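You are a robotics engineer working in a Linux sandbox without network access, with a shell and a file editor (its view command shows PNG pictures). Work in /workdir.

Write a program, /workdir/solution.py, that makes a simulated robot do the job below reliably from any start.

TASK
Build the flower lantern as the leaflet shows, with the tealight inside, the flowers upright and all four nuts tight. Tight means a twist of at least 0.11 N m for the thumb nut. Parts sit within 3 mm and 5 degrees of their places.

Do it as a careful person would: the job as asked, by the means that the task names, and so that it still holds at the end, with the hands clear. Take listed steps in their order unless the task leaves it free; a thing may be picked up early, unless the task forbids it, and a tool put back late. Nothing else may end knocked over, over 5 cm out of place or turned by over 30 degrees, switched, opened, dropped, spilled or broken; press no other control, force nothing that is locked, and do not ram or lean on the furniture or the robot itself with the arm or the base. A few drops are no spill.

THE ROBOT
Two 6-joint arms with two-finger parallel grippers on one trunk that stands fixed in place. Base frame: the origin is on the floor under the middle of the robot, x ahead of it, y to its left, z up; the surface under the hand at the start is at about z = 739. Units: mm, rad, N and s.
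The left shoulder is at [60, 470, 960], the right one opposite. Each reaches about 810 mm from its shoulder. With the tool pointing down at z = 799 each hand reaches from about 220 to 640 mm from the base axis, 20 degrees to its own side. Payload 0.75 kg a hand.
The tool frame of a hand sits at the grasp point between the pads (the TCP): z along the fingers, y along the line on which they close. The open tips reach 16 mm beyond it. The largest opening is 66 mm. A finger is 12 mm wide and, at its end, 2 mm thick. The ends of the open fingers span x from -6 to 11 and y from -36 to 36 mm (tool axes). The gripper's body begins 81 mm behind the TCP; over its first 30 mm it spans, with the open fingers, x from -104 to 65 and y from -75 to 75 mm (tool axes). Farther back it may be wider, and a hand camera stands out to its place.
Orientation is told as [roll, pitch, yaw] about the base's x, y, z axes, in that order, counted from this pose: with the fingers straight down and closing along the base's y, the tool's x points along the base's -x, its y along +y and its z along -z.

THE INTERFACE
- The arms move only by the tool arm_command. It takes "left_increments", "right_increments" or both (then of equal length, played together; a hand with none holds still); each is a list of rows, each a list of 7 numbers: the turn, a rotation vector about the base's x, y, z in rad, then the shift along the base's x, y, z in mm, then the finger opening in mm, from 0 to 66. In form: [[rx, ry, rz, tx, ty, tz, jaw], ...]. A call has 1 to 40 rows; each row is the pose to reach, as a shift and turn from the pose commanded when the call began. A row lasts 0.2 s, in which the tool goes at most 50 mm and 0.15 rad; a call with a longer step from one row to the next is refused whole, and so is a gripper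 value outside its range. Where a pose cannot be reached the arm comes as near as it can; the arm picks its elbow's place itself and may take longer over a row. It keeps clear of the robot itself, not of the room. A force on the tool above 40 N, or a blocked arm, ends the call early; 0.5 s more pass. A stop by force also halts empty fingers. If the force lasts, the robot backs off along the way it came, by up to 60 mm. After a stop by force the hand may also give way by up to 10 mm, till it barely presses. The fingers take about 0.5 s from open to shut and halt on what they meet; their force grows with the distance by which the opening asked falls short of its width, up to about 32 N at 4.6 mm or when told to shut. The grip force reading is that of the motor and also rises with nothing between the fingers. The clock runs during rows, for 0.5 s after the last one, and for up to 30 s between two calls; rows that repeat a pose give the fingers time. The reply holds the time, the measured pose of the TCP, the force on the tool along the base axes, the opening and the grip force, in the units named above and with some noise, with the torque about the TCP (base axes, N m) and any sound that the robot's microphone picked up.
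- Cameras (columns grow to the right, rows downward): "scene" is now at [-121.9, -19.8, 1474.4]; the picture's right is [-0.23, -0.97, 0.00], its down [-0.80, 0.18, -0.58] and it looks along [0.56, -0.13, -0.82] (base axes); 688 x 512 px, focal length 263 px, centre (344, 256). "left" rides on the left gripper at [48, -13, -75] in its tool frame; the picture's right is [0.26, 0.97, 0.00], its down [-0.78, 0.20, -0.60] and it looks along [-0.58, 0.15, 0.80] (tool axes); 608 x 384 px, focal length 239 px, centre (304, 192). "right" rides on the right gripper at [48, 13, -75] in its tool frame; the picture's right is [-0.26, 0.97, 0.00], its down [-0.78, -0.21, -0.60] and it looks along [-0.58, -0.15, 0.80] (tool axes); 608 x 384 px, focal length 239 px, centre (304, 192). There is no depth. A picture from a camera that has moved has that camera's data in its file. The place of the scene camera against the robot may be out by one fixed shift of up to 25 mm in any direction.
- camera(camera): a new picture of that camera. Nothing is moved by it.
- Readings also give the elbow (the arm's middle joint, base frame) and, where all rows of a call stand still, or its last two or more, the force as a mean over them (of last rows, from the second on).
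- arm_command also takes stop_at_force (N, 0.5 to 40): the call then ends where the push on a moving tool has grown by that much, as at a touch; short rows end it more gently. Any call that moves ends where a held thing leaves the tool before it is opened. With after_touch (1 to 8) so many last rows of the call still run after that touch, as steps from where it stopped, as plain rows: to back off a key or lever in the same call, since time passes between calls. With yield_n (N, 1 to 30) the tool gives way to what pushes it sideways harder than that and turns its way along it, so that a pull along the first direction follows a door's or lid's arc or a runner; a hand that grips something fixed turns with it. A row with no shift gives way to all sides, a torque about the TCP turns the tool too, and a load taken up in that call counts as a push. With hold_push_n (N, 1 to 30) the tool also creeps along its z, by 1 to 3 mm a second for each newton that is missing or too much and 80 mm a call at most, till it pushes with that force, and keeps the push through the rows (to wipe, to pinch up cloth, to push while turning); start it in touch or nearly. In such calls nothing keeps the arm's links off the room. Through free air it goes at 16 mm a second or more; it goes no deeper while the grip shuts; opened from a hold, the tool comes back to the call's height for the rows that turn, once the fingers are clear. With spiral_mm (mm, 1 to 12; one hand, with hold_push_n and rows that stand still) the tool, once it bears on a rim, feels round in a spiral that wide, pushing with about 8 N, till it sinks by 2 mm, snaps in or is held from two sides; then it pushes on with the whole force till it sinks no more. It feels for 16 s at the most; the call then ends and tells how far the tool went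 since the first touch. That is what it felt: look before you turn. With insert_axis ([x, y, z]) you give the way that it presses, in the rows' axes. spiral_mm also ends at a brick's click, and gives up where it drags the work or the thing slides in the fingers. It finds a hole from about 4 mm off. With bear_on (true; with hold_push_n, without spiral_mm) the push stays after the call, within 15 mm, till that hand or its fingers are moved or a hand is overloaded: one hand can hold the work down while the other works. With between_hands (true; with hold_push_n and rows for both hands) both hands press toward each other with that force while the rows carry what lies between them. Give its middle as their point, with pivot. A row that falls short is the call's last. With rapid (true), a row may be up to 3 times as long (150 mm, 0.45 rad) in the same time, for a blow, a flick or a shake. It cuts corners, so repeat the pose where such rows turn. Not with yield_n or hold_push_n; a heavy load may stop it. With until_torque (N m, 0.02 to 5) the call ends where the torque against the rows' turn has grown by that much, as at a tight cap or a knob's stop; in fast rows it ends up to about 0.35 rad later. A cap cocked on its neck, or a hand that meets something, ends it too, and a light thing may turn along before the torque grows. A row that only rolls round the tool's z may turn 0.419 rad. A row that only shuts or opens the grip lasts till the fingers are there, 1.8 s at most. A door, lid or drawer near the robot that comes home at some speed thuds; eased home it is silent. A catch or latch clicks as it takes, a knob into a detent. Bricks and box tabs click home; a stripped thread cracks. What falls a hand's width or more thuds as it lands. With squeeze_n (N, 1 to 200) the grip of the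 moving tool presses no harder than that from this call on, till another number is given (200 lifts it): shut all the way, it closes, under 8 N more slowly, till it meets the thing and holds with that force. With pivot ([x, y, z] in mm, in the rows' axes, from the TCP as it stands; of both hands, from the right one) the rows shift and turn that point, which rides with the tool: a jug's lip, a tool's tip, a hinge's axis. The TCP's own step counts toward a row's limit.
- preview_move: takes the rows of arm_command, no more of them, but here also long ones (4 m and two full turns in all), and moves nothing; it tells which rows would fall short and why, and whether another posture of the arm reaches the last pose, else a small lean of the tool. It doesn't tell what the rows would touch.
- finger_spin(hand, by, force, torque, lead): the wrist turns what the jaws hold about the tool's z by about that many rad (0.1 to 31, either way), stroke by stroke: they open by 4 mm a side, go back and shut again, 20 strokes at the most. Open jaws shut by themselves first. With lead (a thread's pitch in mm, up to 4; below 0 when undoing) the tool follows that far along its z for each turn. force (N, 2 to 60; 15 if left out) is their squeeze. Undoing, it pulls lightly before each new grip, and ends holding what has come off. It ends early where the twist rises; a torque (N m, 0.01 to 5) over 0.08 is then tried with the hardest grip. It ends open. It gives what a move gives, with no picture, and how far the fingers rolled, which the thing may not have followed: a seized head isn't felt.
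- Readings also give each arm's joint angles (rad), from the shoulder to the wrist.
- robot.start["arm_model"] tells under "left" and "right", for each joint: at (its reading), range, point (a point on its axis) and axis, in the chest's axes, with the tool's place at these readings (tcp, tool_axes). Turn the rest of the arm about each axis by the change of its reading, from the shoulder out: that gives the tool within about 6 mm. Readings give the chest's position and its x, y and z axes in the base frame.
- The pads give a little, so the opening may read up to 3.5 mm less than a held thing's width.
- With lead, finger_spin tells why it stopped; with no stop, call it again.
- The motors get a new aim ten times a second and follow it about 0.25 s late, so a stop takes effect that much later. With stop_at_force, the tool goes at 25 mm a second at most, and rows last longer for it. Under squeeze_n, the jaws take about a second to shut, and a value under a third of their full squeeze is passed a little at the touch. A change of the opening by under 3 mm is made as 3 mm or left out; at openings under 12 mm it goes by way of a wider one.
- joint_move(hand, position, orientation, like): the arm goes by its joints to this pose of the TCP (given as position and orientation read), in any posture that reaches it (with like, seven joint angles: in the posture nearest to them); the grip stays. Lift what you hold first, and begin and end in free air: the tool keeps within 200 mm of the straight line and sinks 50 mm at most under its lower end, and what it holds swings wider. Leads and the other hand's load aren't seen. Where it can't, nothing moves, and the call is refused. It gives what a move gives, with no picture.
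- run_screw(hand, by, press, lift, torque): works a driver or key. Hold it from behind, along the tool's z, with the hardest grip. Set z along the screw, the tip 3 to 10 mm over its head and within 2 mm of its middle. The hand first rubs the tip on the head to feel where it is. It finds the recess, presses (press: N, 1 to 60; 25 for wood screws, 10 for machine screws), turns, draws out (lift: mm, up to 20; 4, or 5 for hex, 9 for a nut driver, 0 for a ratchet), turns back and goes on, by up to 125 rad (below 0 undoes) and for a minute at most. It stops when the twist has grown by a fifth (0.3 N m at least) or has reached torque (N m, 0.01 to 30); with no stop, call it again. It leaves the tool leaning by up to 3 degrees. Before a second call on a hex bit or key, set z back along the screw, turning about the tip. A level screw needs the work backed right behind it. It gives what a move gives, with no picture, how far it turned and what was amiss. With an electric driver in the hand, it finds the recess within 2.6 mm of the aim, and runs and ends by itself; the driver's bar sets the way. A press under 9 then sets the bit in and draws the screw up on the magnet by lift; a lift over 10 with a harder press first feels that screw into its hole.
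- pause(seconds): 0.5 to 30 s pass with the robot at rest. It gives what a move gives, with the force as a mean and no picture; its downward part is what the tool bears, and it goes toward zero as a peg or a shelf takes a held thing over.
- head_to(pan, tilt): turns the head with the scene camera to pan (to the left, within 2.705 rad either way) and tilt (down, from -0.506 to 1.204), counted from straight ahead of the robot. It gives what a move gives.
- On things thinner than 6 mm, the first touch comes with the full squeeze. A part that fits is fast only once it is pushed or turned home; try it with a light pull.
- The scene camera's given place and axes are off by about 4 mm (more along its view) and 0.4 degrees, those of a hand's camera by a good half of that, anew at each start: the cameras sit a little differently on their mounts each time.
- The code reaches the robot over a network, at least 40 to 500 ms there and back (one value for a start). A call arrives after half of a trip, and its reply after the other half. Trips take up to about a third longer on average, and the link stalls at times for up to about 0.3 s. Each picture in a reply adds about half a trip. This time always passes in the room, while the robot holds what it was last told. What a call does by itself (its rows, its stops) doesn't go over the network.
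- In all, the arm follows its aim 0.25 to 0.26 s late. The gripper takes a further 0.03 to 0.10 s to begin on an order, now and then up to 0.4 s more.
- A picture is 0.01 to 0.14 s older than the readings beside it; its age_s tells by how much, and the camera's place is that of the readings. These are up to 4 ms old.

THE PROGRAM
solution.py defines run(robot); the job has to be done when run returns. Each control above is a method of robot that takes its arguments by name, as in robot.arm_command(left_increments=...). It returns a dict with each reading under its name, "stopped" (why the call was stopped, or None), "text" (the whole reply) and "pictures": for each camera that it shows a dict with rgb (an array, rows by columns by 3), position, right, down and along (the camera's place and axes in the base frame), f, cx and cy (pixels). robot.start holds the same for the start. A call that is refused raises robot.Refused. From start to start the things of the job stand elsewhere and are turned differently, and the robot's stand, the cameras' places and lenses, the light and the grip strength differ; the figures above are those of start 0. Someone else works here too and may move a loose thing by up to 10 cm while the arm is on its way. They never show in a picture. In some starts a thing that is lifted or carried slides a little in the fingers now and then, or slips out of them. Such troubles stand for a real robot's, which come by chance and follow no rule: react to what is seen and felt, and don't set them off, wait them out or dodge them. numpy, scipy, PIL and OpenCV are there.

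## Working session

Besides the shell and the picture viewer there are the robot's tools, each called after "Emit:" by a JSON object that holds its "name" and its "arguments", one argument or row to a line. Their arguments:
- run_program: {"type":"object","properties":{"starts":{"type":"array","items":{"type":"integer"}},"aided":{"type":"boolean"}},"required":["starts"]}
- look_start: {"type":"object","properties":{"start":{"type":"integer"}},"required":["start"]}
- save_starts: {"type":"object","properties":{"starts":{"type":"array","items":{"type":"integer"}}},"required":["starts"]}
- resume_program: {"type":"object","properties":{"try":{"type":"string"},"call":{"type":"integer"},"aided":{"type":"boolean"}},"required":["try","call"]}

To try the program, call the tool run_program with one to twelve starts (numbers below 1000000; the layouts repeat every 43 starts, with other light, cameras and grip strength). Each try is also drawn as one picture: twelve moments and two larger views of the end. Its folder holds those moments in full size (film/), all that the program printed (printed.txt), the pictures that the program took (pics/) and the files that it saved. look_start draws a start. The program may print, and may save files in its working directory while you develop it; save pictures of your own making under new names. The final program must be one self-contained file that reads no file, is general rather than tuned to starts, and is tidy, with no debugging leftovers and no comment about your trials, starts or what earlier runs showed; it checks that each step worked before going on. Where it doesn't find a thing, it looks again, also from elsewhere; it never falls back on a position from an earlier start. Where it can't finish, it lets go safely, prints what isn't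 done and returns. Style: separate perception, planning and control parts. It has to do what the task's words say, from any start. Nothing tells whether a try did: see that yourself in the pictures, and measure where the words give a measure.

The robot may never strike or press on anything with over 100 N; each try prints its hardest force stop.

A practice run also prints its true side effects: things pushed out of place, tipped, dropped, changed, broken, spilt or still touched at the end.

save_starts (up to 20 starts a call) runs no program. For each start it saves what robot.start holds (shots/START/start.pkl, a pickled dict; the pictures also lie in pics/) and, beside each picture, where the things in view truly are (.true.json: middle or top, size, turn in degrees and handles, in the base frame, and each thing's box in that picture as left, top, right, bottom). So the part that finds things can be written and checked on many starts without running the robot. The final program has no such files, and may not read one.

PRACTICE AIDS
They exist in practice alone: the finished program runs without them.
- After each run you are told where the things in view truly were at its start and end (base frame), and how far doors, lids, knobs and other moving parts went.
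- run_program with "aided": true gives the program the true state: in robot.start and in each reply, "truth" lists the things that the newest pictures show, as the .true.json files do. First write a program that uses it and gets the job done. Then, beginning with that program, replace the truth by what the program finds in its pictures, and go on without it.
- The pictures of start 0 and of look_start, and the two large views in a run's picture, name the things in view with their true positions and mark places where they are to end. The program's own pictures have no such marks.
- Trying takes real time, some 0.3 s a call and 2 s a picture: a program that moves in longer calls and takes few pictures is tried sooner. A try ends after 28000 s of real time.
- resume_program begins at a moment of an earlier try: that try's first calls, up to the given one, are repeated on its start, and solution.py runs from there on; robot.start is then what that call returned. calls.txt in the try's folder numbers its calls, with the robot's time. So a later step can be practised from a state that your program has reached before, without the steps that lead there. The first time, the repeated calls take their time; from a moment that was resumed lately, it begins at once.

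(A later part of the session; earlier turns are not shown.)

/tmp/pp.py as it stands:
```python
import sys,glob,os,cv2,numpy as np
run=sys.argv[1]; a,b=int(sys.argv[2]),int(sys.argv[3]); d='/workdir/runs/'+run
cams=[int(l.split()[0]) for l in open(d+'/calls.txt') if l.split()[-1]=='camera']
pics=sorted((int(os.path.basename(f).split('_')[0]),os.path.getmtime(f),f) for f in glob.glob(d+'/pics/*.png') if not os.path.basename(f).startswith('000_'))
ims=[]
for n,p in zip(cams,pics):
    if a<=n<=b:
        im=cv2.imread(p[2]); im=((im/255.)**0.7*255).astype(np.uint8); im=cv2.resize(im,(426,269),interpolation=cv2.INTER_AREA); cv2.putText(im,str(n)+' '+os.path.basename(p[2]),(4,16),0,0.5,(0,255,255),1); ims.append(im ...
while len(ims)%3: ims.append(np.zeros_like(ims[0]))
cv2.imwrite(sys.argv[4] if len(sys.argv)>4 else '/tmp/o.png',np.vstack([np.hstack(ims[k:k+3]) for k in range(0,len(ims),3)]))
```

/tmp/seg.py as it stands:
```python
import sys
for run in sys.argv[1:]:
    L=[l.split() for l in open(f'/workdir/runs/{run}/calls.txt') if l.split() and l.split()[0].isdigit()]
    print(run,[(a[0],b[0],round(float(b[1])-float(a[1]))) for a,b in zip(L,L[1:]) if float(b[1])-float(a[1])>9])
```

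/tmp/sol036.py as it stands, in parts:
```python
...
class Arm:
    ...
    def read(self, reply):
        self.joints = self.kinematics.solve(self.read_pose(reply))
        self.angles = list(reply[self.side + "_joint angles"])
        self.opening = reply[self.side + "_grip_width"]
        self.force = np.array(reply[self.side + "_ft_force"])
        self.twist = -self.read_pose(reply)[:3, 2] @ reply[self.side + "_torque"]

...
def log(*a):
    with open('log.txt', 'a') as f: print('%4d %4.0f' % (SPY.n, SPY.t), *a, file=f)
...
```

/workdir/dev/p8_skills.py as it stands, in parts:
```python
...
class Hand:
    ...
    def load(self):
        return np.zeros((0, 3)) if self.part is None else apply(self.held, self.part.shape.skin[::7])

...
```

```bash
cd /workdir; cat > /tmp/strokes.py <<'E'
import re,glob,numpy as np,pickle
np.set_printoptions(precision=2,suppress=True,linewidth=200)
num=lambda s:[float(x) for x in re.findall(r'-?\d+\.?\d*(?:e-?\d+)?',s)]
rows=[]
for d in sorted(glob.glob('/workdir/runs/03[689]_*')):
    try: L=open(d+'/log.txt').read().split('\n')
    except: continue
    cur=None; k=0
    for l in L:
        t=l[10:].strip()
        if t.startswith('on rod'): cur=None; k=0
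        if t.startswith('TROUBLE') or t.startswith('BUILD'): cur=None
        if t.startswith('nut gap'):
            v=num(t)
            if cur is not None and 'turned' in cur: cur['drift']=v[1:4]; cur['after']=v[5:8]; rows.append(cur)
            k+=1; cur=dict(run=d[-12:],call=int(l[:4]),k=k,gap=v[0],intool=v[5:8],settled=None,lift=0)
        elif t.startswith('settled') and cur is not None: cur['settled']=num(t)
        elif t.startswith('turned') and cur is not None: cur['turned']=1
print(len(rows))
pickle.dump(rows,open('/tmp/strokes.pkl','wb'))
dr=np.array([np.hypot(*r['drift'][:2]) for r in rows]); print('drift pct',np.percentile(dr,[50,75,90,95,99,100]))
z=np.array([r['intool'][2]+(r['settled'][8]-r['settled'][2] if r['settled'] else 0)*1 for r in rows])
for lo,hi in ((0,16),(16,17),(17,18),(18,19),(19,20),(20,21),(21,30)):
    m=(z>=lo)&(z<hi); a=np.array([np.hypot(*r['after'][:2]) for r in rows])
    if m.any(): print(lo,hi,m.sum(),'drift',np.percentile(dr[m],[50,90]),'ecc after',np.percentile(a[m],[50,90]))
for k in range(1,9):
    m=np.array([r['k']==k for r in rows])
    if m.any(): print('k',k,m.sum(),np.percentile(dr[m],[50,90,100]),z[m].mean().round(1))
for i in np.argsort(-dr)[:22]:
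    r=rows[i]; print(r['run'],r['call'],r['k'],'gap',r['gap'],'in',r['intool'],'set',r['settled'] and r['settled'][6:11],'z %.1f'%z[i],'drift',r['drift'],'after',r['after'])
E
python3 /tmp/strokes.py; grep -n "NUT_\|FINGERTIP\|ROD_\|POST_HEIGHT\|POCKET_FLOOR\|ROOF_PLATE" dev/p2_shapes.py dev/p3_calib.py | head -30
```

```text
667
drift pct [1.17 1.81 2.74 3.39 4.9  8.15]
0 16 95 drift [1.56 3.17] ecc after [1.43 2.92]
16 17 38 drift [0.95 2.11] ecc after [1.16 2.28]
17 18 107 drift [1.   2.31] ecc after [1.05 2.2 ]
18 19 146 drift [1.04 2.05] ecc after [1.05 1.92]
19 20 65 drift [0.92 2.66] ecc after [1.23 2.72]
20 21 24 drift [1.22 2.03] ecc after [1.35 2.38]
21 30 185 drift [1.48 3.41] ecc after [0.96 2.72]
k 1 128 [1.07 2.61 5.35] 15.2
k 2 128 [1.28 3.07 8.15] 20.3
k 3 128 [1.14 2.24 7.74] 20.1
k 4 127 [1.2  2.62 4.67] 19.4
k 5 127 [1.17 2.95 5.73] 20.5
k 6 29 [1.46 2.92 4.68] 21.2
038_start129 451 2 gap 4.19 in [0.12, 0.62, 16.04] set [-0.0, -0.6, -1.4, -15.7, 11.7] z 12.6 drift [7.9, -2.0, 0.0] after [1.84, 6.74, 27.54]
039_start139 974 3 gap -1.07 in [-2.55, -3.2, 23.5] set [-0.8, -0.6, -0.8, -6.3, 8.5] z 24.7 drift [4.2, -6.5, -2.0] after [-2.04, 0.08, 22.15]
/038_start60 796 2 gap 4.16 in [0.84, -2.79, 24.42] set [0.2, -0.8, -0.2, -6.4, 3.0] z 30.6 drift [0.0, 6.9, 0.7] after [-0.53, -3.14, 21.63]
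038_start129 784 3 gap 3.58 in [-1.04, 2.1, 19.98] set [0.1, -0.4, -2.5, 14.0, -1.5] z 19.5 drift [4.9, 4.6, -0.0] after [3.57, 1.22, 21.53]
/036_start32 769 5 gap 1.94 in [-1.46, 1.68, 22.95] set [0.3, 0.6, -0.7, -15.5, 2.0] z 26.6 drift [3.9, 4.2, -0.3] after [5.15, -0.29, 27.03]
039_start139 542 1 gap 3.58 in [1.35, 2.07, 20.3] set [-0.6, -0.0, -2.9, -17.7, 7.9] z 19.7 drift [5.0, 1.9, -0.5] after [4.03, 0.22, 27.43]
038_start129 806 5 gap 1.89 in [-1.18, 0.83, 20.5] set [0.3, 0.5, 1.0, -13.9, 9.8] z 23.4 drift [2.6, 4.2, -0.1] after [0.88, 0.79, 25.22]
/036_start39 876 2 gap 4.68 in [-2.72, 0.97, 20.26] set [0.5, -0.8, -0.9, -2.7, -5.6] z 21.6 drift [-3.5, -3.4, -0.2] after [-4.13, 1.45, 22.97]
/036_start41 494 3 gap 3.63 in [0.84, 1.76, 22.65] set [0.4, 0.6, 0.1, -8.3, 8.1] z 27.3 drift [4.1, -2.5, 0.2] after [-0.02, 3.6, 22.6]
/039_start92 516 5 gap 1.4 in [-0.34, 3.46, 22.69] set [-0.4, 0.7, 1.5, -7.8, 3.6] z 27.8 drift [1.7, -4.4, 0.7] after [-0.0, 2.7, 21.85]
038_start129 597 6 gap 0.57 in [-1.65, 1.08, 21.7] set [-0.0, -0.7, -0.3, 15.0, -7.5] z 23.1 drift [-1.6, 4.4, 0.5] after [-0.32, 0.57, 21.45]
/039_start92 821 4 gap 1.85 in [-1.0, 1.53, 20.84] set [-0.3, 0.4, 0.9, 4.6, -1.3] z 23.9 drift [3.2, 3.4, 0.1] after [-4.2, -0.73, 23.99]
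/038_start57 752 2 gap 4.07 in [-1.14, 0.89, 17.89] set None z 17.9 drift [3.9, 2.4, -0.3] after [-2.53, -0.83, 19.43]
/036_start33 712 2 gap 4.41 in [-0.75, -0.3, 21.99] set [0.6, -0.6, 1.1, -2.4, 2.5] z 27.1 drift [4.5, -0.6, 0.4] after [-0.81, -3.91, 22.7]
/039_start90 649 4 gap 3.53 in [1.23, 0.93, 19.38] set [-0.1, 0.6, -0.3, 1.6, 2.7] z 20.5 drift [3.2, -3.1, -0.1] after [-0.61, 2.96, 24.97]
/036_start41 813 5 gap 1.73 in [-3.51, 0.66, 21.45] set [0.3, -0.5, 0.1, 9.8, -7.5] z 24.2 drift [-2.3, 3.7, -0.8] after [-0.74, -2.36, 23.12]
038_start129 891 2 gap 4.82 in [-3.03, 1.31, 20.42] set [0.2, 0.8, 0.1, -0.2, 0.1] z 23.0 drift [-2.4, -3.6, -0.0] after [0.57, 0.72, 17.02]
/038_start60 704 6 gap 1.51 in [3.78, -2.28, 19.46] set [0.7, 0.6, 4.0, -13.1, 19.2] z 24.0 drift [4.0, -1.5, 0.5] after [-0.89, 1.39, 25.75]
/039_start92 505 4 gap 2.22 in [-0.4, 1.05, 22.19] set [-0.8, -0.8, -1.5, -9.9, 11.4] z 24.6 drift [3.3, -2.7, -0.2] after [-0.34, 3.46, 22.69]
/036_start39 901 5 gap 2.51 in [-1.37, 0.83, 19.32] set [0.2, -0.1, -1.2, -3.0, -3.7] z 19.4 drift [-1.8, -3.8, 0.2] after [-4.62, 1.65, 24.99]
/036_start41 504 4 gap 3.28 in [-0.02, 3.6, 22.6] set [-0.3, 1.0, 0.4, -15.4, 9.4] z 27.6 drift [3.1, -2.8, 0.2] after [0.72, 3.63, 22.82]
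039_start164 508 5 gap 2.53 in [-0.13, 1.61, 19.72] set [-0.6, 0.3, -0.0, 3.0, -0.6] z 21.4 drift [0.9, -4.0, -0.3] after [-2.79, 3.05, 21.83]
dev/p2_shapes.py:130:ROD_PLACES = 40.0 * np.array([[1, 1, 0], [-1, 1, 0], [-1, -1, 0], [1, -1, 0]])
dev/p2_shapes.py:131:BASE_SIDE, BASE_TOP, POCKET_FLOOR, RING_TOP = 120.0, 20.0, 14.0, 28.0
dev/p2_shapes.py:132:ROD_WIDTH, ROD_TOP = 4.8, 119.0
dev/p2_shapes.py:133:POST_WIDTH, POST_HEIGHT = 18.0, 92.0
dev/p2_shapes.py:135:ROOF_SIDE, ROOF_PLATE, KNOB_RADIUS = 112.0, 5.0, 15.0
dev/p2_shapes.py:136:NUT_RADIUS, NUT_HEIGHT, NUT_BORE, NUT_COUNTERSINK = 10.0, 11.5, 2.75, 3.5
dev/p2_shapes.py:145:    for place in ROD_PLACES:
dev/p2_shapes.py:147:        shape.drum(ROD_WIDTH / 2, ROD_TOP - 12 - BASE_TOP, place + UP * BASE_TOP, "any", rims=False)
dev/p2_shapes.py:148:        shape.drum(ROD_WIDTH / 2, 12, place + UP * (ROD_TOP - 12), "any")
dev/p2_shapes.py:153:    shape = Shape("post", "brown", 2.0, 4).block((11, 11, POST_HEIGHT))
dev/p2_shapes.py:154:    for place in ROD_PLACES:
dev/p2_shapes.py:155:        shape.block((6.5, 6.5, POST_HEIGHT), np.sign(place) * (POST_WIDTH - 6.6) / 2)
dev/p2_shapes.py:156:    return shape.circle(3.0, UP * POST_HEIGHT, UP, 0, "any").circle(3.0, 0 * UP, -UP, 0, "any").finish()
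dev/p2_shapes.py:160:    shape = Shape("roof", "brown", 3.0, 4).block((ROOF_SIDE, ROOF_SIDE, ROOF_PLATE))
dev/p2_shapes.py:161:    for place in ROD_PLACES:
dev/p2_shapes.py:162:        shape.circle(3.6, place + UP * ROOF_PLATE, UP, 0, "any")
dev/p2_shapes.py:163:    shape.drum(KNOB_RADIUS, 24, UP * 9, rims=False).circle(18, UP * ROOF_PLATE, UP, 0)
dev/p2_shapes.py:168:    shape = Shape("nut", "gold", 1.5, 0).drum(NUT_RADIUS, NUT_HEIGHT - 1.2, 0.6 * UP)
dev/p2_shapes.py:169:    for level, face in ((0, -UP), (NUT_HEIGHT, UP)):
dev/p2_shapes.py:170:        shape.circle(NUT_BORE, UP * level, face, 0, "any").circle(NUT_RADIUS - 0.6, UP * level, face, 0)
dev/p2_shapes.py:181:ROD_TIP = Shape("rod", "white", 0.6, 0).drum(2.3, 5, rims=False).circle(2.3, UP * 5, UP).finish()
dev/p2_shapes.py:197:FINGERTIP = 16.0
```

```bash
cd /workdir; cat > /tmp/trk.py <<'E'
import pickle,sys,numpy as np
np.set_printoptions(precision=1,suppress=True,linewidth=200)
run,a,b=sys.argv[1],int(sys.argv[2]),int(sys.argv[3])
C=pickle.load(open('/workdir/runs/%s/calls.pkl'%run,'rb')); prev=None
for n,name,k,rep in C:
    if a<=n<=b:
        side='left' if 'left_increments' in k else 'right' if 'right_increments' in k else k.get('hand')
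        rows=np.array(k.get(side+'_increments',[[0]*7])); p=np.array(rep[side+'_position']); q=np.array(rep[side+'_joint angles'])[[0,1,3,4,5,6]]
        print(n,name[:3],len(rows),'cmd',rows[-1,3:6],(rows[-1,:3]*1e3).round(0),'jaw',rows[-1,6],'| pos',p,'d',None if prev is None else p-prev[0],'dq',None if prev is None else ((q-prev[1])*1e3).round(0),'F',np.array(rep[side+'_ft_force']),rep[side+'_grip_width'])
        prev=p,q
E
python3 /tmp/trk.py 038_start129 436 468; echo; python3 /tmp/trk.py 036_start32 765 782
```

```text
436 arm 14 cmd [0. 0. 0.] [   46.   322. -5400.] jaw 0.0 | pos [356.4   7.4 886.1] d None dq None F [ 4.1  4.3 -2.5] 17.0
437 arm 1 cmd [ 0.5  0.3 -2.9] [-0. -0. 13.] jaw 0.0 | pos [356.5   8.4 885.4] d [ 0.1  1.  -0.7] dq [ 0.  0.  4.  0. -7.  5.] F [ 6.4 10.1  1.3] 17.0
439 arm 1 cmd [0. 0. 0.] [0. 0. 0.] jaw 33.0 | pos [356.2   8.6 885.4] d [-0.3  0.2  0. ] dq [ 0.  0.  0.  2. -1.  2.] F [-2.3 -2.  -0.9] 33.0
441 arm 14 cmd [0. 0. 0.] [ -42. -319. 5384.] jaw 33.0 | pos [357.4   9.5 887.8] d [1.2 0.9 2.4] dq [    0.    -2.    -7.    -2.     3. -5391.] F [2.4 4.8 0.2] 33.0
443 arm 1 cmd [-1.1 -3.  -2.6] [-14.   5.   0.] jaw 33.0 | pos [356.6   7.2 887.4] d [-0.8 -2.3 -0.4] dq [ 0.  0.  1. -3.  9. -6.] F [-1.3 -1.4 -1.4] 33.0
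444 arm 1 cmd [ 0.3  0.5 -1.4] [  3.  -1. -12.] jaw 33.0 | pos [356.1   7.6 886.2] d [-0.5  0.4 -1.2] dq [ 0.  0.  6.  2. -5.  4.] F [4.9 7.6 0.9] 33.0
445 arm 1 cmd [0. 0. 0.] [0. 0. 0.] jaw 0.0 | pos [356.6   7.5 885.6] d [ 0.5 -0.1 -0.6] dq [ 0.  0.  3. -2. -6.  7.] F [5.8 8.8 4.9] 17.0
446 arm 14 cmd [0. 0. 0.] [   25.   258. -5387.] jaw 0.0 | pos [356.5   7.4 885. ] d [-0.1 -0.1 -0.6] dq [   0.   -2.    5.    2.   -5. 5376.] F [ 6.7 11.1  4.6] 17.0
447 arm 1 cmd [ 0.5  1.3 -0.4] [ 6. -3. 14.] jaw 0.0 | pos [356.5   7.4 885. ] d [0. 0. 0.] dq [ 0. -1.  2.  0.  0.  5.] F [-1.4 -0.6  0.2] 17.0
448 arm 1 cmd [0. 0. 0.] [0. 0. 0.] jaw 33.0 | pos [356.    7.8 885.1] d [-0.5  0.4  0.1] dq [ 0.  0. -2.  3.  0. -2.] F [ 0.1  0.5 -0.6] 33.0
450 arm 14 cmd [0. 0. 0.] [ -36. -289. 5380.] jaw 33.0 | pos [356.3   7.3 883.1] d [ 0.3 -0.5 -2. ] dq [    0.     0.     9.    -2.    -7. -5377.] F [ 3.8  6.5 -0.1] 33.0
452 arm 1 cmd [ 0.3 -0.6  2.1] [-4. -1.  0.] jaw 33.0 | pos [356.1   6.2 881.9] d [-0.2 -1.1 -1.2] dq [  0.   0.   4.  -3.   0. -11.] F [6.  8.3 1. ] 33.0
453 arm 1 cmd [0.4 0.4 3.2] [  1.  -1. -16.] jaw 33.0 | pos [355.8   5.1 885. ] d [-0.3 -1.1  3.1] dq [ 0.  0. -9. -2. 18.  9.] F [-3.  -5.2 -1.6] 33.0
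454 arm 1 cmd [0.8 2.1 0.1] [11. -4. -1.] jaw 33.0 | pos [356.8   7.  886.3] d [1.  1.9 1.3] dq [ 0.  0. -4.  0. -7.  7.] F [ 1.5  1.3 -0.9] 33.0
455 arm 1 cmd [-0.4 -0.6 -0. ] [-3.  1.  7.] jaw 33.0 | pos [356.7   7.5 886.4] d [-0.1  0.5  0.1] dq [ 0. -2.  0.  0. -2.  0.] F [3.2 5.1 0.4] 33.0
456 arm 1 cmd [0. 0. 0.] [0. 0. 0.] jaw 0.0 | pos [357.1   7.1 886.6] d [ 0.4 -0.4  0.2] dq [ 2.  0. -1. -3.  0. -4.] F [-1.9 -4.1 -0.9] 17.2
457 arm 14 cmd [0. 0. 0.] [   61.   316. -5380.] jaw 0.0 | pos [358.7   9.2 892. ] d [1.6 2.1 5.4] dq [  -2.    2.  -19.    3.   10. 5373.] F [ 4.5  4.7 -0.5] 17.0
458 arm 1 cmd [1.  0.5 2.7] [ 2. -5. 13.] jaw 0.0 | pos [359.1   9.2 891.5] d [ 0.4  0.  -0.5] dq [-2.  0.  1.  0. -1.  1.] F [-1.2 -2.2 -3.6] 17.0
459 arm 1 cmd [0. 0. 0.] [0. 0. 0.] jaw 33.0 | pos [359.1   9.4 891.8] d [0.  0.2 0.3] dq [0. 0. 0. 0. 0. 0.] F [-0.2 -1.1 -1.5] 33.0
461 arm 14 cmd [0. 0. 0.] [ -85. -328. 5375.] jaw 33.0 | pos [359.1   9.2 894. ] d [ 0.  -0.2  2.2] dq [    2.    -2.    -7.     0.     7. -5377.] F [-2.6 -5.1 -1.7] 33.0
463 arm 1 cmd [ 6.6 -5.7 -9.5] [ 0.  5. -4.] jaw 33.0 | pos [362.9   5.3 884.5] d [ 3.8 -3.9 -9.5] dq [-10.   2.  32.   0. -30. -21.] F [ 4.3  5.8 -0.3] 33.0
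464 arm 1 cmd [ 1.4 -0.9  0. ] [  1.   3. -15.] jaw 33.0 | pos [364.6   5.  884.2] d [ 1.7 -0.3 -0.3] dq [-6.  0.  0.  5. -5.  7.] F [3.5 8.  1. ] 33.0
465 arm 1 cmd [-0.5 -0.8 -0.1] [-4.  3.  0.] jaw 33.0 | pos [365.3   4.1 884.2] d [ 0.7 -0.9  0. ] dq [-1. -2.  1.  2.  1.  0.] F [-0.1  1.3 -1.5] 33.0
466 arm 1 cmd [-0.9  0.3  0. ] [2. 4. 9.] jaw 33.0 | pos [364.9   4.1 884.2] d [-0.4  0.   0. ] dq [ 0.  0.  0.  2.  0. -7.] F [ 1.1  1.2 -0.9] 33.0
467 arm 1 cmd [0. 0. 0.] [0. 0. 0.] jaw 0.0 | pos [364.9   3.2 884.4] d [ 0.  -0.9  0.2] dq [-2.  0.  0.  2.  6. -2.] F [-3.  -4.5 -0.3] 17.6
468 arm 14 cmd [0. 0. 0.] [   14.   325. -5405.] jaw 0.0 | pos [365.2   1.6 884.5] d [ 0.3 -1.6  0.1] dq [  -2.    0.    0.   -2.    7. 5400.] F [-2.7 -6.1  0.3] 17.0

765 arm 1 cmd [0. 0. 0.] [0. 0. 0.] jaw 33.0 | pos [346.   24.3 882.7] d None dq None F [ 0.6 -1.1 -0.5] 33.1
766 arm 4 cmd [ 1.2  2.1 18.7] [ 29. -17.  -0.] jaw 33.0 | pos [345.5  24.2 885.6] d [-0.5 -0.1  2.9] dq [-2. -1. -7.  4. 11.  0.] F [ 2.   2.2 -2.3] 33.1
768 arm 14 cmd [0. 0. 0.] [-210. -365. 5377.] jaw 33.0 | pos [346.9  25.5 889.5] d [1.4 1.3 3.9] dq [    0.    -4.    -4.    -2.    -4. -5388.] F [ 6.2 11.4  0.9] 33.1
770 arm 1 cmd [-0.4 -2.3 -6.6] [-11.   2.   0.] jaw 33.0 | pos [346.5  23.  882.6] d [-0.4 -2.5 -6.9] dq [  0.  -3.  28.  -5. -19.  -7.] F [ 6.6 11.   0.5] 33.1
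771 arm 1 cmd [-0.4  0.5  2.6] [  3.   3. -13.] jaw 33.0 | pos [346.   22.2 883.2] d [-0.5 -0.8  0.6] dq [ 0. -2.  2.  2.  4.  4.] F [-2.2 -2.2 -3.5] 33.1
772 arm 1 cmd [0.4 0.6 1.1] [ 3. -2. -2.] jaw 33.0 | pos [346.3  23.  885.8] d [0.3 0.8 2.6] dq [ 0.  0. -9.  0.  7.  0.] F [-1.7 -3.  -3.3] 33.1
773 arm 1 cmd [0. 0. 0.] [0. 0. 0.] jaw 0.0 | pos [346.5  23.1 886.2] d [0.2 0.1 0.4] dq [ 0. -2.  0.  0.  0.  5.] F [ 2.1  6.5 -0.8] 17.7
774 arm 14 cmd [0. 0. 0.] [  200.   335. -5379.] jaw 0.0 | pos [345.7  23.9 891.3] d [-0.8  0.8  5.1] dq [   0.    0.  -14.    6.   14. 5379.] F [ 1.   3.  -3.9] 16.9
775 arm 1 cmd [-1.2 -0.5 -2.4] [-6.  7. 14.] jaw 0.0 | pos [346.   24.  891.2] d [ 0.3  0.1 -0.1] dq [ 0.  0.  0. -1. -2.  7.] F [ 4.5  6.8 -2.1] 16.9
776 arm 1 cmd [0. 0. 0.] [0. 0. 0.] jaw 33.0 | pos [346.   24.4 891.1] d [ 0.   0.4 -0.1] dq [ 0.  0.  0.  1. -4.  0.] F [4.5 7.2 0.9] 33.1
778 arm 14 cmd [0. 0. 0.] [-160. -305. 5383.] jaw 33.0 | pos [346.4  24.3 892.6] d [ 0.4 -0.1  1.5] dq [    0.    -2.    -2.    -1.     6. -5388.] F [3.2 5.6 0. ] 33.1
780 arm 3 cmd [  4.4   3.2 -20.2] [-35.   8.   0.] jaw 33.0 | pos [350.1  26.9 884.6] d [ 3.7  2.6 -8. ] dq [  0.  44. -55.  -9.  22. -12.] F [ -7.2 -10.7  -0.9] 33.1
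781 arm 1 cmd [0.5 0.8 0.4] [ -5.   3. -17.] jaw 33.0 | pos [351.7  27.7 885. ] d [1.6 0.8 0.4] dq [  0.  21. -42.  -5.  28.  14.] F [ -6.4 -12.   -1.5] 33.1
782 arm 1 cmd [-0.9 -0.2 -0. ] [-1.  4. -0.] jaw 33.0 | pos [351.3  28.  885. ] d [-0.4  0.3  0. ] dq [ 0.  0. -2.  2.  2.  0.] F [1.3 2.  1.2] 33.1
```

```bash
cd /workdir; cat > /tmp/dith.py <<'E'
import pickle,glob,numpy as np
np.set_printoptions(precision=2,suppress=True,linewidth=200)
out=[]
for d in sorted(glob.glob('/workdir/runs/03[689]_*')):
    try: C=pickle.load(open(d+'/calls.pkl','rb'))
    except: continue
    cmd={'left':np.zeros(3),'right':np.zeros(3)}; prev={}; sess=[]; 
    for n,name,k,rep in C:
        if name!='arm_command':
            sess=[]; out.append(sess); continue
        side='left' if 'left_increments' in k else 'right'; rows=np.array(k[side+'_increments']); p=np.array(rep[side+'_position'])
        if rep.get('stopped') or np.linalg.norm(rows[-1,3:6])>30: sess=[]; out.append(sess)
        c0=cmd[side].copy(); cmd[side]=c0+rows[-1,3:6]
        if len(rows)>=13 and np.linalg.norm(rows[-1,3:6])<0.01 and abs(rows[-1,5-3])>5:
            sess.append((rows[-1,6],*(c0-prev[side]),*(cmd[side]-p),*p,n))
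        prev[side]=p
S=[np.array(s) for s in out if len(s)>=8]
print(len(S))
for jaw,name in ((33,'open'),(0,'shut')):
    X=[];Y=[]
    for s in S:
        o=s[s[:,0]==33]; ref=o[:,4:7].mean(0); t=s[s[:,0]==jaw][(1 if jaw==0 else 0):]
        X.append(t[:,1:4]-ref); Y.append(t[:,4:7]-ref)
    X=np.vstack(X);Y=np.vstack(Y)
    print(name,len(X),'before sd',X.std(0),'mean',X.mean(0),'after sd',Y.std(0),'mean',Y.mean(0),'move sd',(X-Y).std(0),'mean',(X-Y).mean(0))
    print('  slope',[round(np.polyfit(X[:,i],Y[:,i],1)[0],2) for i in range(3)], 'move z pct',np.percentile((X-Y)[:,2],[1,10,50,90,99]))
for s in S[5:60:11]:
    print(np.c_[s[:,0],s[:,3]-s[:,6].mean(),s[:,6]-s[:,6].mean(),s[:,9]].T.round(1))
E
python3 /tmp/dith.py
```

```text
127
open 783 before sd [0.58 0.66 2.95] mean [ 0.08 -0.02  0.29] after sd [0.4  0.48 2.36] mean [-0. -0.  0.] move sd [0.56 0.64 1.21] mean [ 0.08 -0.02  0.29]
  slope [np.float64(0.28), np.float64(0.29), np.float64(0.74)] move z pct [-2.69 -0.9   0.2   1.6   4.32]
shut 637 before sd [0.77 0.97 2.77] mean [-0.07 -0.13 -0.51] after sd [0.8  0.87 2.43] mean [ 0.12 -0.04 -0.41] move sd [0.81 0.81 0.8 ] mean [-0.19 -0.09 -0.1 ]
  slope [np.float64(0.49), np.float64(0.55), np.float64(0.84)] move z pct [-1.2  -0.7  -0.3   0.6   3.16]
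[[  0.   33.    0.   33.    0.   33.    0.   33.    0.   33.    0.   33. ]
 [-10.4  -2.6  -2.4   0.9   0.5   1.7   1.4   2.4   1.3   2.3   2.1   2.5]
 [ -9.5  -1.7  -1.8   0.5   0.6   1.4   1.6   2.2   1.6   1.8   2.    1.4]
 [882.7 881.7 884.9 885.1 885.  885.4 885.2 885.4 882.5 883.1 882.9 884.1]]
[[  0.   33.    0.   33.    0.   33.    0.   33.    0.   33.    0.   33. ]
 [-12.8  -2.6  -2.8   1.    1.1   2.8   1.6   3.3   2.9   3.6  -0.3   2. ]
 [-11.6  -2.4  -2.3   1.1   1.2   1.9   2.2   2.9   2.2   2.9   0.2   1.8]
 [880.5 880.2 881.1 881.  880.9 881.7 879.5 879.9 880.6 881.  878.2 878.2]]
[[  0.   33.    0.   33.    0.   33.    0.   33.    0.   33.    0.   33. ]
 [-14.   -3.6  -3.5   0.2   0.9   2.7   2.8   2.8   1.    2.3   2.2   3.2]
 [-12.8  -3.6  -2.8   1.8   0.8   2.3   2.6   1.5   1.1   2.4   2.9   3.9]
 [885.6 885.6 884.8 883.3 884.3 884.  883.9 885.3 882.3 882.3 881.8 881.1]]
[[  0.   33.    0.   33.    0.   33.    0.   33.    0.   33.    0.   33.   33. ]
 [-11.6  -2.3   0.8   1.8  -0.8   1.3   0.8   2.1   1.8   2.3   1.7   2.4  -0.4]
 [-10.7  -1.9  -0.1   1.3  -0.2   0.9   1.4   1.8   1.9   1.8   1.8   2.2  -0.1]
 [881.5 881.3 884.3 884.6 880.4 880.8 880.3 880.6 880.5 881.  881.  881.  879.1]]
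[[  0.   33.    0.   33.    0.   33.    0.   33.    0.   33.    0.   33. ]
 [-16.2  -5.   -2.9  -0.5   1.7   2.1   3.8   2.9   1.3   3.1   6.4   4.4]
 [-14.4  -3.   -3.4   1.1   1.5   1.6   1.4   5.3   1.6   3.4   3.3   1.5]
 [884.7 882.8 884.5 882.9 886.3 886.7 889.9 887.6 886.1 885.6 887.  889.5]]
```

```bash
cd /workdir; cat > /tmp/held.py <<'E'
import re,glob,numpy as np,pickle
np.set_printoptions(precision=2,suppress=True,linewidth=200)
num=lambda s:[float(x) for x in re.findall(r'-?\d+\.?\d*(?:e-?\d+)?',s)]
rows=[]
for d in sorted(glob.glob('/workdir/runs/03[689]_*')):
    try: L=open(d+'/log.txt').read().split('\n')
    except: continue
    nut=False
    for l in L:
        t=l[10:].strip()
        if t.startswith(('BUILD','SHIFT')): nut=' nut ' in t; cur={}
        if not nut: continue
        if t.startswith('at grip'): cur['atgrip']=num(t)[:3]
        if t.startswith('gripped'): cur['gripped']=num(t)[:3]
        if t.startswith('locate nut'): cur['loc']=num(t)[5:8]
        if t.startswith('above'): v=num(t); cur['miss']=v[:2]; cur['held']=v[9:12]
        if t.startswith('held') and 'held' in cur: cur['slid']=num(t)[:7]
        if t.startswith('height'): rows.append(dict(cur,run=d[-12:],call=int(l[:4]),h=num(t)[0])); cur.pop('held',None)
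H=np.array([r['held'] for r in rows]); print(len(rows),'held mean',H.mean(0),'sd',H.std(0)); print('x pct',np.percentile(H[:,0],[1,5,25,50,75,95,99]),'z',np.percentile(H[:,2],[1,5,25,50,75,95,99]))
for r in rows:
    if r['h']>6.2 or r['h']<3.2 or r['held'][0]<-1.2 or r['held'][2]>19.7 or abs(r['slid'][4])>30: print(r['run'],r['call'],'held',r['held'],'miss',r['miss'],'h',r['h'],'slid',r['slid'],'atgrip',r.get('atgrip'),'gripped',r.get('gripped'))
E
python3 /tmp/held.py; sed -n 183,203p dev/p2_shapes.py
```

```text
139 held mean [-0.67  0.07 18.04] sd [1.09 0.3  1.09]
x pct [-3.92 -2.63 -1.1  -0.57  0.1   0.72  1.61] z [15.6  16.46 17.38 18.05 18.7  19.72 21.02]
036_start152 441 held [-1.5, -0.34, 19.49] miss [-0.3, -0.0] h 3.8 slid [-0.6, 0.1, -0.6, -1.1, 2.1, 0.2, 0.8] atgrip [-0.6, -0.4, 0.5] gripped [0.1, -0.1, 0.0]
036_start152 977 held [-0.84, 0.33, 17.87] miss [-0.4, 0.2] h 6.6 slid [-0.6, -0.3, -2.6, 0.1, 0.7, -0.0, 0.73] atgrip [0.7, 0.1, -0.2] gripped [-0.3, 0.2, -0.3]
/036_start31 517 held [-1.9, 0.13, 19.06] miss [-0.5, -0.1] h 4.2 slid [0.0, -0.2, -4.1, 0.1, -0.0, 0.0, 0.83] atgrip [-0.5, -0.0, -0.5] gripped [-0.6, 0.2, 0.4]
/036_start31 873 held [-1.91, 0.17, 17.74] miss [-0.3, 0.2] h 2.9 slid [-0.8, -0.1, 0.1, -0.4, 2.0, -0.0, 0.62] atgrip [0.1, 0.3, -0.0] gripped [-0.7, 0.2, 0.5]
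/036_start32 487 held [-1.28, 0.51, 16.96] miss [-0.1, 0.0] h 4.9 slid [0.3, -0.1, -4.0, 0.4, 0.9, -0.2, 0.88] atgrip [0.6, -0.2, 0.7] gripped [-0.5, 0.6, -0.2]
/036_start32 622 held [0.29, 0.52, 17.41] miss [-0.0, 0.2] h 3.1 slid [-1.1, -0.4, 0.7, 0.2, 2.6, -0.1, 0.67] atgrip [-0.3, 0.1, -0.3] gripped [-0.9, 0.5, 0.0]
/036_start32 727 held [-1.76, 0.31, 17.59] miss [-0.4, 0.0] h 5.0 slid [-0.4, 0.1, -1.4, 0.3, 0.5, -0.3, 0.81] atgrip [0.4, 0.2, 0.1] gripped [-1.1, 0.4, -0.2]
/036_start33 490 held [-2.92, 0.11, 18.01] miss [0.2, 0.3] h 4.3 slid [-0.2, 0.1, -0.3, -0.8, 0.6, -0.2, 0.88] atgrip [0.3, 0.2, 0.6] gripped [-1.6, 0.2, 0.6]
/036_start38 669 held [-2.07, 0.71, 19.99] miss [0.1, 0.1] h 4.9 slid [0.1, -0.3, 0.0, -0.6, 1.0, -0.3, 0.78] atgrip [0.6, 0.6, -0.3] gripped [-0.4, 0.8, 0.8]
/036_start38 759 held [-0.25, 0.7, 17.41] miss [-0.2, 0.0] h 8.9 slid [0.3, -0.3, -1.2, 1.1, -1.6, -0.1, 0.59] atgrip [-0.3, -0.4, 0.9] gripped [-0.4, 0.7, 0.6]
/036_start39 608 held [-1.93, 0.38, 17.27] miss [-0.1, -0.0] h 3.0 slid [-0.2, -0.2, 0.2, 0.3, 1.6, -0.1, 0.71] atgrip [0.3, -0.5, 1.8] gripped [0.5, 0.4, 0.7]
/036_start41 473 held [-2.26, 0.0, 17.6] miss [-0.5, -0.0] h 5.7 slid [-0.4, -0.1, 0.4, 0.0, 0.8, 0.1, 0.82] atgrip [0.6, -0.2, 0.8] gripped [-1.2, 0.2, 0.1]
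/036_start41 761 held [-0.82, -0.18, 18.33] miss [0.1, -0.3] h 7.7 slid [0.4, 0.1, -1.2, 0.4, -1.3, 0.0, 0.76] atgrip [-0.1, -0.2, 0.8] gripped [-1.5, -0.1, -0.1]
/036_start41 875 held [-1.9, -0.04, 18.14] miss [-0.5, -0.2] h 5.3 slid [-0.5, 0.1, -0.7, -0.6, 1.5, -0.0, 0.83] atgrip [0.4, 0.4, 0.7] gripped [-2.0, 0.0, 0.1]
/036_start42 569 held [-1.21, 0.05, 17.57] miss [-0.4, -0.3] h 3.8 slid [-0.0, -0.1, 0.1, 0.3, 1.2, 0.0, 0.76] atgrip [0.3, -0.8, 0.7] gripped [-0.2, 0.2, 0.2]
/036_start42 800 held [-1.44, -0.04, 21.45] miss [-0.0, -0.5] h 4.9 slid [-0.5, -0.1, -0.3, -0.2, 0.9, 0.1, 0.8] atgrip [-0.6, -0.0, -0.9] gripped [-1.0, 0.2, 1.0]
/036_start42 928 held [-0.95, 0.06, 21.07] miss [0.4, 0.2] h 4.6 slid [-0.4, -0.1, -0.7, 0.1, 1.6, 0.0, 0.69] atgrip [-0.4, -0.8, -0.5] gripped [-1.1, 0.3, 1.1]
038_start115 672 held [0.36, -0.1, 17.83] miss [0.0, -0.2] h 2.7 slid [-0.2, -0.3, 0.1, -0.3, 2.7, 0.1, 0.69] atgrip [-0.4, -0.8, 0.2] gripped [-0.5, -0.1, 0.1]
038_start115 761 held [-0.68, -0.01, 17.59] miss [0.3, 0.3] h 7.2 slid [1.0, -0.0, -2.6, 0.8, -1.3, 0.0, 0.6] atgrip [0.2, 0.2, 0.3] gripped [-0.5, -0.1, 0.5]
038_start115 882 held [-0.85, -0.06, 17.69] miss [-0.2, -0.6] h 7.3 slid [-1.8, 0.4, -2.6, 0.1, 0.4, -0.2, 0.68] atgrip [0.6, 0.3, -0.2] gripped [-0.3, -0.2, 0.4]
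038_start115 895 held [-3.61, 0.04, 16.22] miss [-0.4, -0.2] h 6.9 slid [-1.6, 0.3, -4.3, -1.0, 0.2, -0.3, 0.64] atgrip [0.6, 0.3, -0.2] gripped [-0.3, -0.2, 0.4]
038_start129 438 held [-1.91, 0.38, 16.52] miss [0.3, 0.3] h 5.8 slid [-0.3, 0.0, 0.2, -0.3, 0.8, -0.3, 0.89] atgrip [1.1, 0.4, 1.5] gripped [-0.4, 0.3, 0.0]
038_start129 672 held [-0.41, 0.3, 18.31] miss [0.5, -0.1] h 7.7 slid [-1.5, -0.0, -4.2, -1.3, 1.0, -0.1, 0.5] atgrip [-0.3, -0.3, 0.2] gripped [-0.4, 0.3, 0.2]
038_start129 758 held [-4.87, 0.49, 18.09] miss [0.2, 0.4] h 4.6 slid [0.0, -0.2, -1.2, -0.6, 1.0, -0.3, 0.81] atgrip [-0.3, -0.3, 0.2] gripped [-0.4, 0.3, 0.2]
038_start141 659 held [-1.83, 0.38, 16.48] miss [-0.0, 0.4] h 5.2 slid [-0.7, 0.1, -1.2, -0.0, 0.6, -0.3, 0.79] atgrip [1.2, 1.5, 2.2] gripped [0.4, 0.5, 0.2]
038_start195 413 held [0.06, -0.59, 20.44] miss [-0.2, 0.2] h 3.3 slid [-0.4, -0.2, 0.8, -0.0, 2.0, 0.3, 0.69] atgrip [0.2, 0.2, 0.9] gripped [0.8, -0.8, 0.0]
/038_start37 687 held [-2.6, 0.09, 18.47] miss [0.1, -0.4] h 4.1 slid [-0.2, -0.1, 0.0, 0.0, 0.2, 0.0, 0.86] atgrip [0.2, 0.1, 0.8] gripped [-0.3, 0.1, 0.8]
/038_start37 867 held [-1.51, -0.1, 18.05] miss [-0.0, 0.3] h 4.2 slid [-0.1, -0.0, -0.2, 0.0, 1.4, 0.1, 0.76] atgrip [1.0, 0.2, 0.7] gripped [0.0, 0.0, 0.3]
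/038_start57 518 held [-2.0, 0.49, 18.44] miss [0.5, 0.1] h 4.0 slid [-1.3, -0.1, 0.4, -0.8, 3.3, -0.3, 0.72] atgrip [0.3, 0.7, 0.4] gripped [-0.6, 0.6, -0.0]
/038_start60 660 held [-1.21, -0.08, 20.55] miss [0.3, -0.1] h 4.6 slid [-0.3, 0.3, -1.7, -0.8, 0.6, -0.1, 0.85] atgrip [-0.1, 0.3, 2.0] gripped [-0.4, 0.2, 0.6]
/038_start96 696 held [0.65, -0.07, 17.65] miss [0.2, -0.1] h 6.3 slid [0.3, -0.2, -1.3, 0.1, 0.3, 0.1, 0.8] atgrip [-0.5, 0.6, -0.6] gripped [0.1, -0.3, -0.2]
/038_start96 816 held [-0.72, -0.03, 17.73] miss [-0.0, 0.6] h 2.8 slid [0.8, 0.0, -0.0, -0.1, 0.2, -0.0, 0.48] atgrip [0.0, 0.2, 0.0] gripped [-0.1, -0.2, -0.1]
/038_start96 1022 held [0.3, -0.06, 18.04] miss [0.1, 0.3] h 1.0 slid [0.9, 0.5, 0.5, -0.0, -1.3, -0.1, 0.62] atgrip [-0.3, 0.5, 0.5] gripped [0.1, -0.1, -0.1]
/038_start96 1243 held [-1.29, 0.21, 15.43] miss [-0.3, -0.1] h 1.8 slid [0.3, 0.1, -0.1, -0.1, -0.2, -0.2, 0.33] atgrip [0.3, -0.8, 1.7] gripped [-1.1, 0.4, -0.5]
039_start101 529 held [-3.78, -0.45, 16.69] miss [0.3, -0.3] h 4.2 slid [-0.2, 0.2, -1.8, 0.1, 1.3, 0.2, 0.81] atgrip [0.1, -0.2, -0.1] gripped [-1.5, -0.4, 0.1]
039_start139 478 held [-1.19, 0.15, 17.58] miss [0.1, 0.6] h 8.8 slid [0.0, -0.0, 0.0, -0.7, 2.5, -0.1, 0.96] atgrip [0.2, -0.1, 1.0] gripped [-0.5, 0.2, 0.4]
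039_start139 492 held [-1.07, 0.17, 17.43] miss [0.2, -0.3] h 7.1 slid [-0.1, -0.0, 0.1, -0.3, 1.8, -0.1, 0.88] atgrip [0.2, -0.1, 1.0] gripped [-0.5, 0.2, 0.4]
039_start139 509 held [-1.01, 0.16, 17.33] miss [-0.6, 0.1] h 8.1 slid [-0.9, 0.3, -1.5, -0.5, 1.6, -0.2, 0.88] atgrip [0.2, -0.1, 1.0] gripped [-0.5, 0.2, 0.4]
039_start139 538 held [-3.21, 0.19, 17.06] miss [0.0, -0.0] h 5.2 slid [1.2, -0.1, 0.3, -0.5, -0.2, -0.0, 0.81] atgrip [0.2, -0.1, 1.0] gripped [-0.5, 0.2, 0.4]
039_start139 750 held [-1.12, 0.2, 16.87] miss [-0.4, 0.2] h 8.0 slid [-1.7, 0.2, -3.2, -0.2, -0.0, -0.2, 0.76] atgrip [1.0, 0.7, 1.1] gripped [-0.6, 0.2, 0.2]
039_start139 908 held [-1.53, 0.08, 18.16] miss [-0.2, 0.2] h 7.1 slid [-0.4, -0.1, 0.7, 0.2, 1.8, 0.0, 0.78] atgrip [-0.7, -0.1, -0.2] gripped [-0.6, 0.3, 0.7]
039_start139 921 held [-1.6, 0.06, 18.05] miss [0.4, -0.2] h 0.8 slid [0.3, -0.2, 0.1, 0.0, 0.0, 0.1, 0.58] atgrip [-0.7, -0.1, -0.2] gripped [-0.6, 0.3, 0.7]
039_start164 470 held [-1.49, -0.25, 17.64] miss [0.3, 0.2] h 4.1 slid [-0.4, -0.2, 0.2, -1.1, 1.7, 0.3, 0.78] atgrip [0.7, -0.1, 0.5] gripped [-0.2, -0.1, -0.1]
039_start238 432 held [0.52, 0.26, 20.94] miss [-0.4, -0.2] h 3.9 slid [-1.7, -0.2, 0.8, -0.6, 2.2, -0.0, 0.77] atgrip [-0.4, 0.1, -0.5] gripped [-1.2, 0.1, 0.8]
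039_start238 553 held [-2.04, 0.29, 16.59] miss [0.6, 0.1] h 4.5 slid [0.3, 0.1, -0.3, 0.2, 0.9, -0.3, 0.82] atgrip [0.7, -0.3, 0.8] gripped [-0.6, 0.5, -0.8]
039_start238 1114 held [0.01, 0.1, 17.07] miss [-0.2, -0.3] h 3.0 slid [-0.4, -0.1, 0.9, -0.2, 1.7, -0.0, 0.77] atgrip [0.1, 0.5, 0.9] gripped [-1.2, 0.1, 0.0]
/039_start61 553 held [-4.0, 0.4, 17.9] miss [0.4, -0.1] h 5.0 slid [-0.6, 0.1, -5.0, 0.0, 1.5, -0.5, 0.86] atgrip [0.5, 0.3, 0.4] gripped [-1.9, 0.6, 0.1]
/039_start61 661 held [-3.61, 0.12, 18.74] miss [-0.4, 0.1] h 4.0 slid [-0.7, 0.2, -1.4, -0.5, 0.8, -0.3, 0.83] atgrip [0.5, 0.7, -0.8] gripped [-2.5, 0.3, -0.0]
/039_start64 446 held [-0.62, 0.08, 20.16] miss [0.1, -0.6] h 5.8 slid [-1.4, 0.2, -2.2, -0.7, 0.9, -0.1, 0.81] atgrip [-0.5, -0.4, -0.4] gripped [-0.4, 0.3, 0.9]
/039_start69 446 held [-2.39, -0.43, 17.63] miss [-0.3, 0.0] h 5.6 slid [0.2, -0.2, -1.0, -0.4, 2.0, 0.5, 0.81] atgrip [1.6, 0.9, 1.8] gripped [-1.8, -0.4, 0.3]
/039_start69 644 held [-0.7, -0.54, 18.79] miss [-0.2, -0.2] h 0.9 slid [-0.4, 0.5, 2.7, -0.3, 0.6, 0.0, 0.24] atgrip [0.7, -0.5, 0.3] gripped [-0.7, -0.6, 1.3]
/039_start90 722 held [-1.68, -0.22, 18.34] miss [0.2, 0.4] h 6.5 slid [0.4, -0.1, -0.6, 0.2, 0.9, 0.2, 0.76] atgrip [0.4, 0.3, -0.1] gripped [-1.0, -0.4, 0.3]
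/039_start90 824 held [0.11, -0.18, 16.94] miss [-0.2, 0.2] h 3.3 slid [-1.9, -0.2, -2.0, -0.1, -298.6, 0.1, 0.68] atgrip [0.7, 0.5, 0.1] gripped [0.2, -0.3, -0.3]


@functools.lru_cache
def symmetries(shape, upright=False):
    """The poses at which a shape looks as it does at the origin."""
    count = shape.turns or 24
    turns = [standing(0, 0, 0, k * 2 * np.pi / count) for k in range(count)]
    if shape is POST and not upright:
        turns += [pose(UP * shape.height, rot_x(np.pi)) @ turn for turn in turns]
    return np.array(turns)


# Cuts through a finger: z, the two ends in x, and its inner and outer face from the pad's plane.
FINGER_CUTS = ((16, -1, 6, 0, 2), (0, -8, 11, 1, 11), (-20, -16, 17, 2, 19), (-48, -29, 27, 5, 24), (-75, -22, 22, 5, 24))
FINGERTIP = 16.0
FULL_OPENING = 66.0


def finger_corners(opening, sign):
    return np.vstack([box((x0, x1), sign * (opening / 2 + np.array([inner, outer])), (z,))
                      for z, x0, x1, inner, outer in FINGER_CUTS])
```

```bash
cd /workdir; for r in 043_start319 043_start314 043_start321 043_start313 043_start318 040_start301 040_start304 040_start305 040_start308 040_start300; do echo "== $r"; cat runs/$r/printed.txt; python3 /tmp/seg.py $r; done; cat > /tmp/sv.py <<'E'
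import sys
# first call of every survey: 13 + 13 pictures, each after a single travel
for run in sys.argv[1:]:
    L=[l.split() for l in open(f'/workdir/runs/{run}/calls.txt') if l.split() and l.split()[0].isdigit()]
    s=''.join('c' if l[-1]=='camera' else 'a' for l in L)
    import re
    print(run,[(int(L[m.start()][0]),int(L[m.end()-1][0])) for m in re.finditer(r'(?:a{1,3}c){22,}',s)])
E
python3 /tmp/sv.py 043_start319 043_start314 043_start321 043_start313 043_start318
```

```text
== 043_start319
Trouble: the nut is not where it was.
Trouble: the right arm was stopped: stopped in row 6 (right hand): the held thing left the tool; the commanded pose is now the measured one.
Trouble: the nut isn't seen on its rod.
Trouble: no place was found to stand the nut on.
Trouble: the lantern is not where it was.
Trouble: the nut isn't seen on its rod.
Trouble: the nut is not where it was.
The lantern is built.
043_start319 [('62', '63', 34), ('123', '124', 13), ('649', '650', 11), ('735', '736', 22), ('808', '809', 10), ('909', '910', 16), ('927', '928', 10), ('1030', '1031', 11), ('1139', '1140', 12), ('1237', '1238', 14), ('1387', '1388', 14)]
== 043_start314
Trouble: the post jams.
Trouble: the grip missed the nut.
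The lantern is built.
043_start314 [('62', '63', 34), ('362', '363', 10), ('629', '630', 10)]
== 043_start321
Trouble: the pane jams.
Trouble: the nut is not where it was.
The lantern is built.
043_start321 [('62', '63', 34), ('645', '646', 9), ('856', '857', 15), ('877', '878', 17)]
== 043_start313
Trouble: the right arm was stopped: stopped in row 5 (right hand): the held thing left the tool; the commanded pose is now the measured one.
Trouble: no nut was found.
Trouble: no nut was found.
Trouble: no nut was found.
Trouble: no nut was found.
Not done: 1 x nut not built in.
043_start313 [('62', '63', 34), ('796', '797', 14), ('1071', '1072', 10), ('1125', '1126', 11)]
== 043_start318
Trouble: the right arm was stopped: stopped in row 7 (right hand): the held thing left the tool; the commanded pose is now the measured one.
Trouble: no pane was found.
Trouble: no pane was found.
Trouble: no pane was found.
Not done: 1 x pane not built in, 1 x roof not built in, 4 x nut not built in.
043_start318 [('62', '63', 34), ('464', '465', 10), ('518', '519', 12), ('576', '577', 15), ('630', '631', 12), ('688', '689', 10), ('742', '743', 11)]
== 040_start301
Trouble: the nut has tipped between the fingers.
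Trouble: the nut isn't seen between the fingers.
Trouble: the nut is not where it was.
The lantern is built.
040_start301 [('62', '63', 36), ('699', '700', 14), ('761', '762', 14), ('971', '972', 16)]
== 040_start304
Trouble: the grip missed the nut.
The lantern is built.
040_start304 [('62', '63', 34), ('425', '426', 12), ('637', '638', 14)]
== 040_start305
Trouble: the tealight is not where it was.
Trouble: the lantern is not where it was.
The lantern is built.
040_start305 [('62', '63', 34), ('173', '174', 16), ('663', '664', 12), ('1076', '1077', 14)]
== 040_start308
Trouble: the right arm was stopped: stopped in row 6 (right hand): the held thing left the tool; the commanded pose is now the measured one.
Trouble: the rod's tip isn't seen.
The lantern is built.
040_start308 [('62', '63', 33), ('478', '479', 14), ('904', '905', 14)]
== 040_start300
Trouble: the roof can't be cleared out of the lantern's way.
Trouble: the roof can't be cleared out of the lantern's way.
Trouble: the tealight is not where it was.
The lantern is built.
040_start300 [('62', '63', 31), ('120', '121', 15), ('178', '179', 16), ('285', '286', 17)]
043_start319 [(7, 64), (68, 125), (594, 651), (680, 737), (753, 810), (1084, 1147), (1182, 1239), (1332, 1389)]
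043_start314 [(7, 64), (307, 367), (574, 631)]
043_start321 [(7, 64), (383, 446), (590, 647)]
043_start313 [(7, 64), (687, 798), (904, 1012), (1016, 1124), (1128, 1236)]
043_start318 [(7, 64), (409, 517), (521, 629), (633, 741)]
```

```bash
cd /workdir; python3 /tmp/pp.py 043_start319 1050 1086 /tmp/o.png; python3 /tmp/pp.py 043_start319 655 682 /tmp/o2.png; python3 /tmp/pp.py 043_start319 1140 1184 /tmp/o3.png;  python3 /tmp/pp.py 043_start319 738 755 /tmp/o4.png; python3 - <<'E'
import cv2,numpy as np
im=np.vstack([cv2.imread('/tmp/o%s.png'%k) for k in ('2','4','')]); print(im.shape); cv2.imwrite('/tmp/o.png',im)
E
```

```text
(2152, 1278, 3)
```

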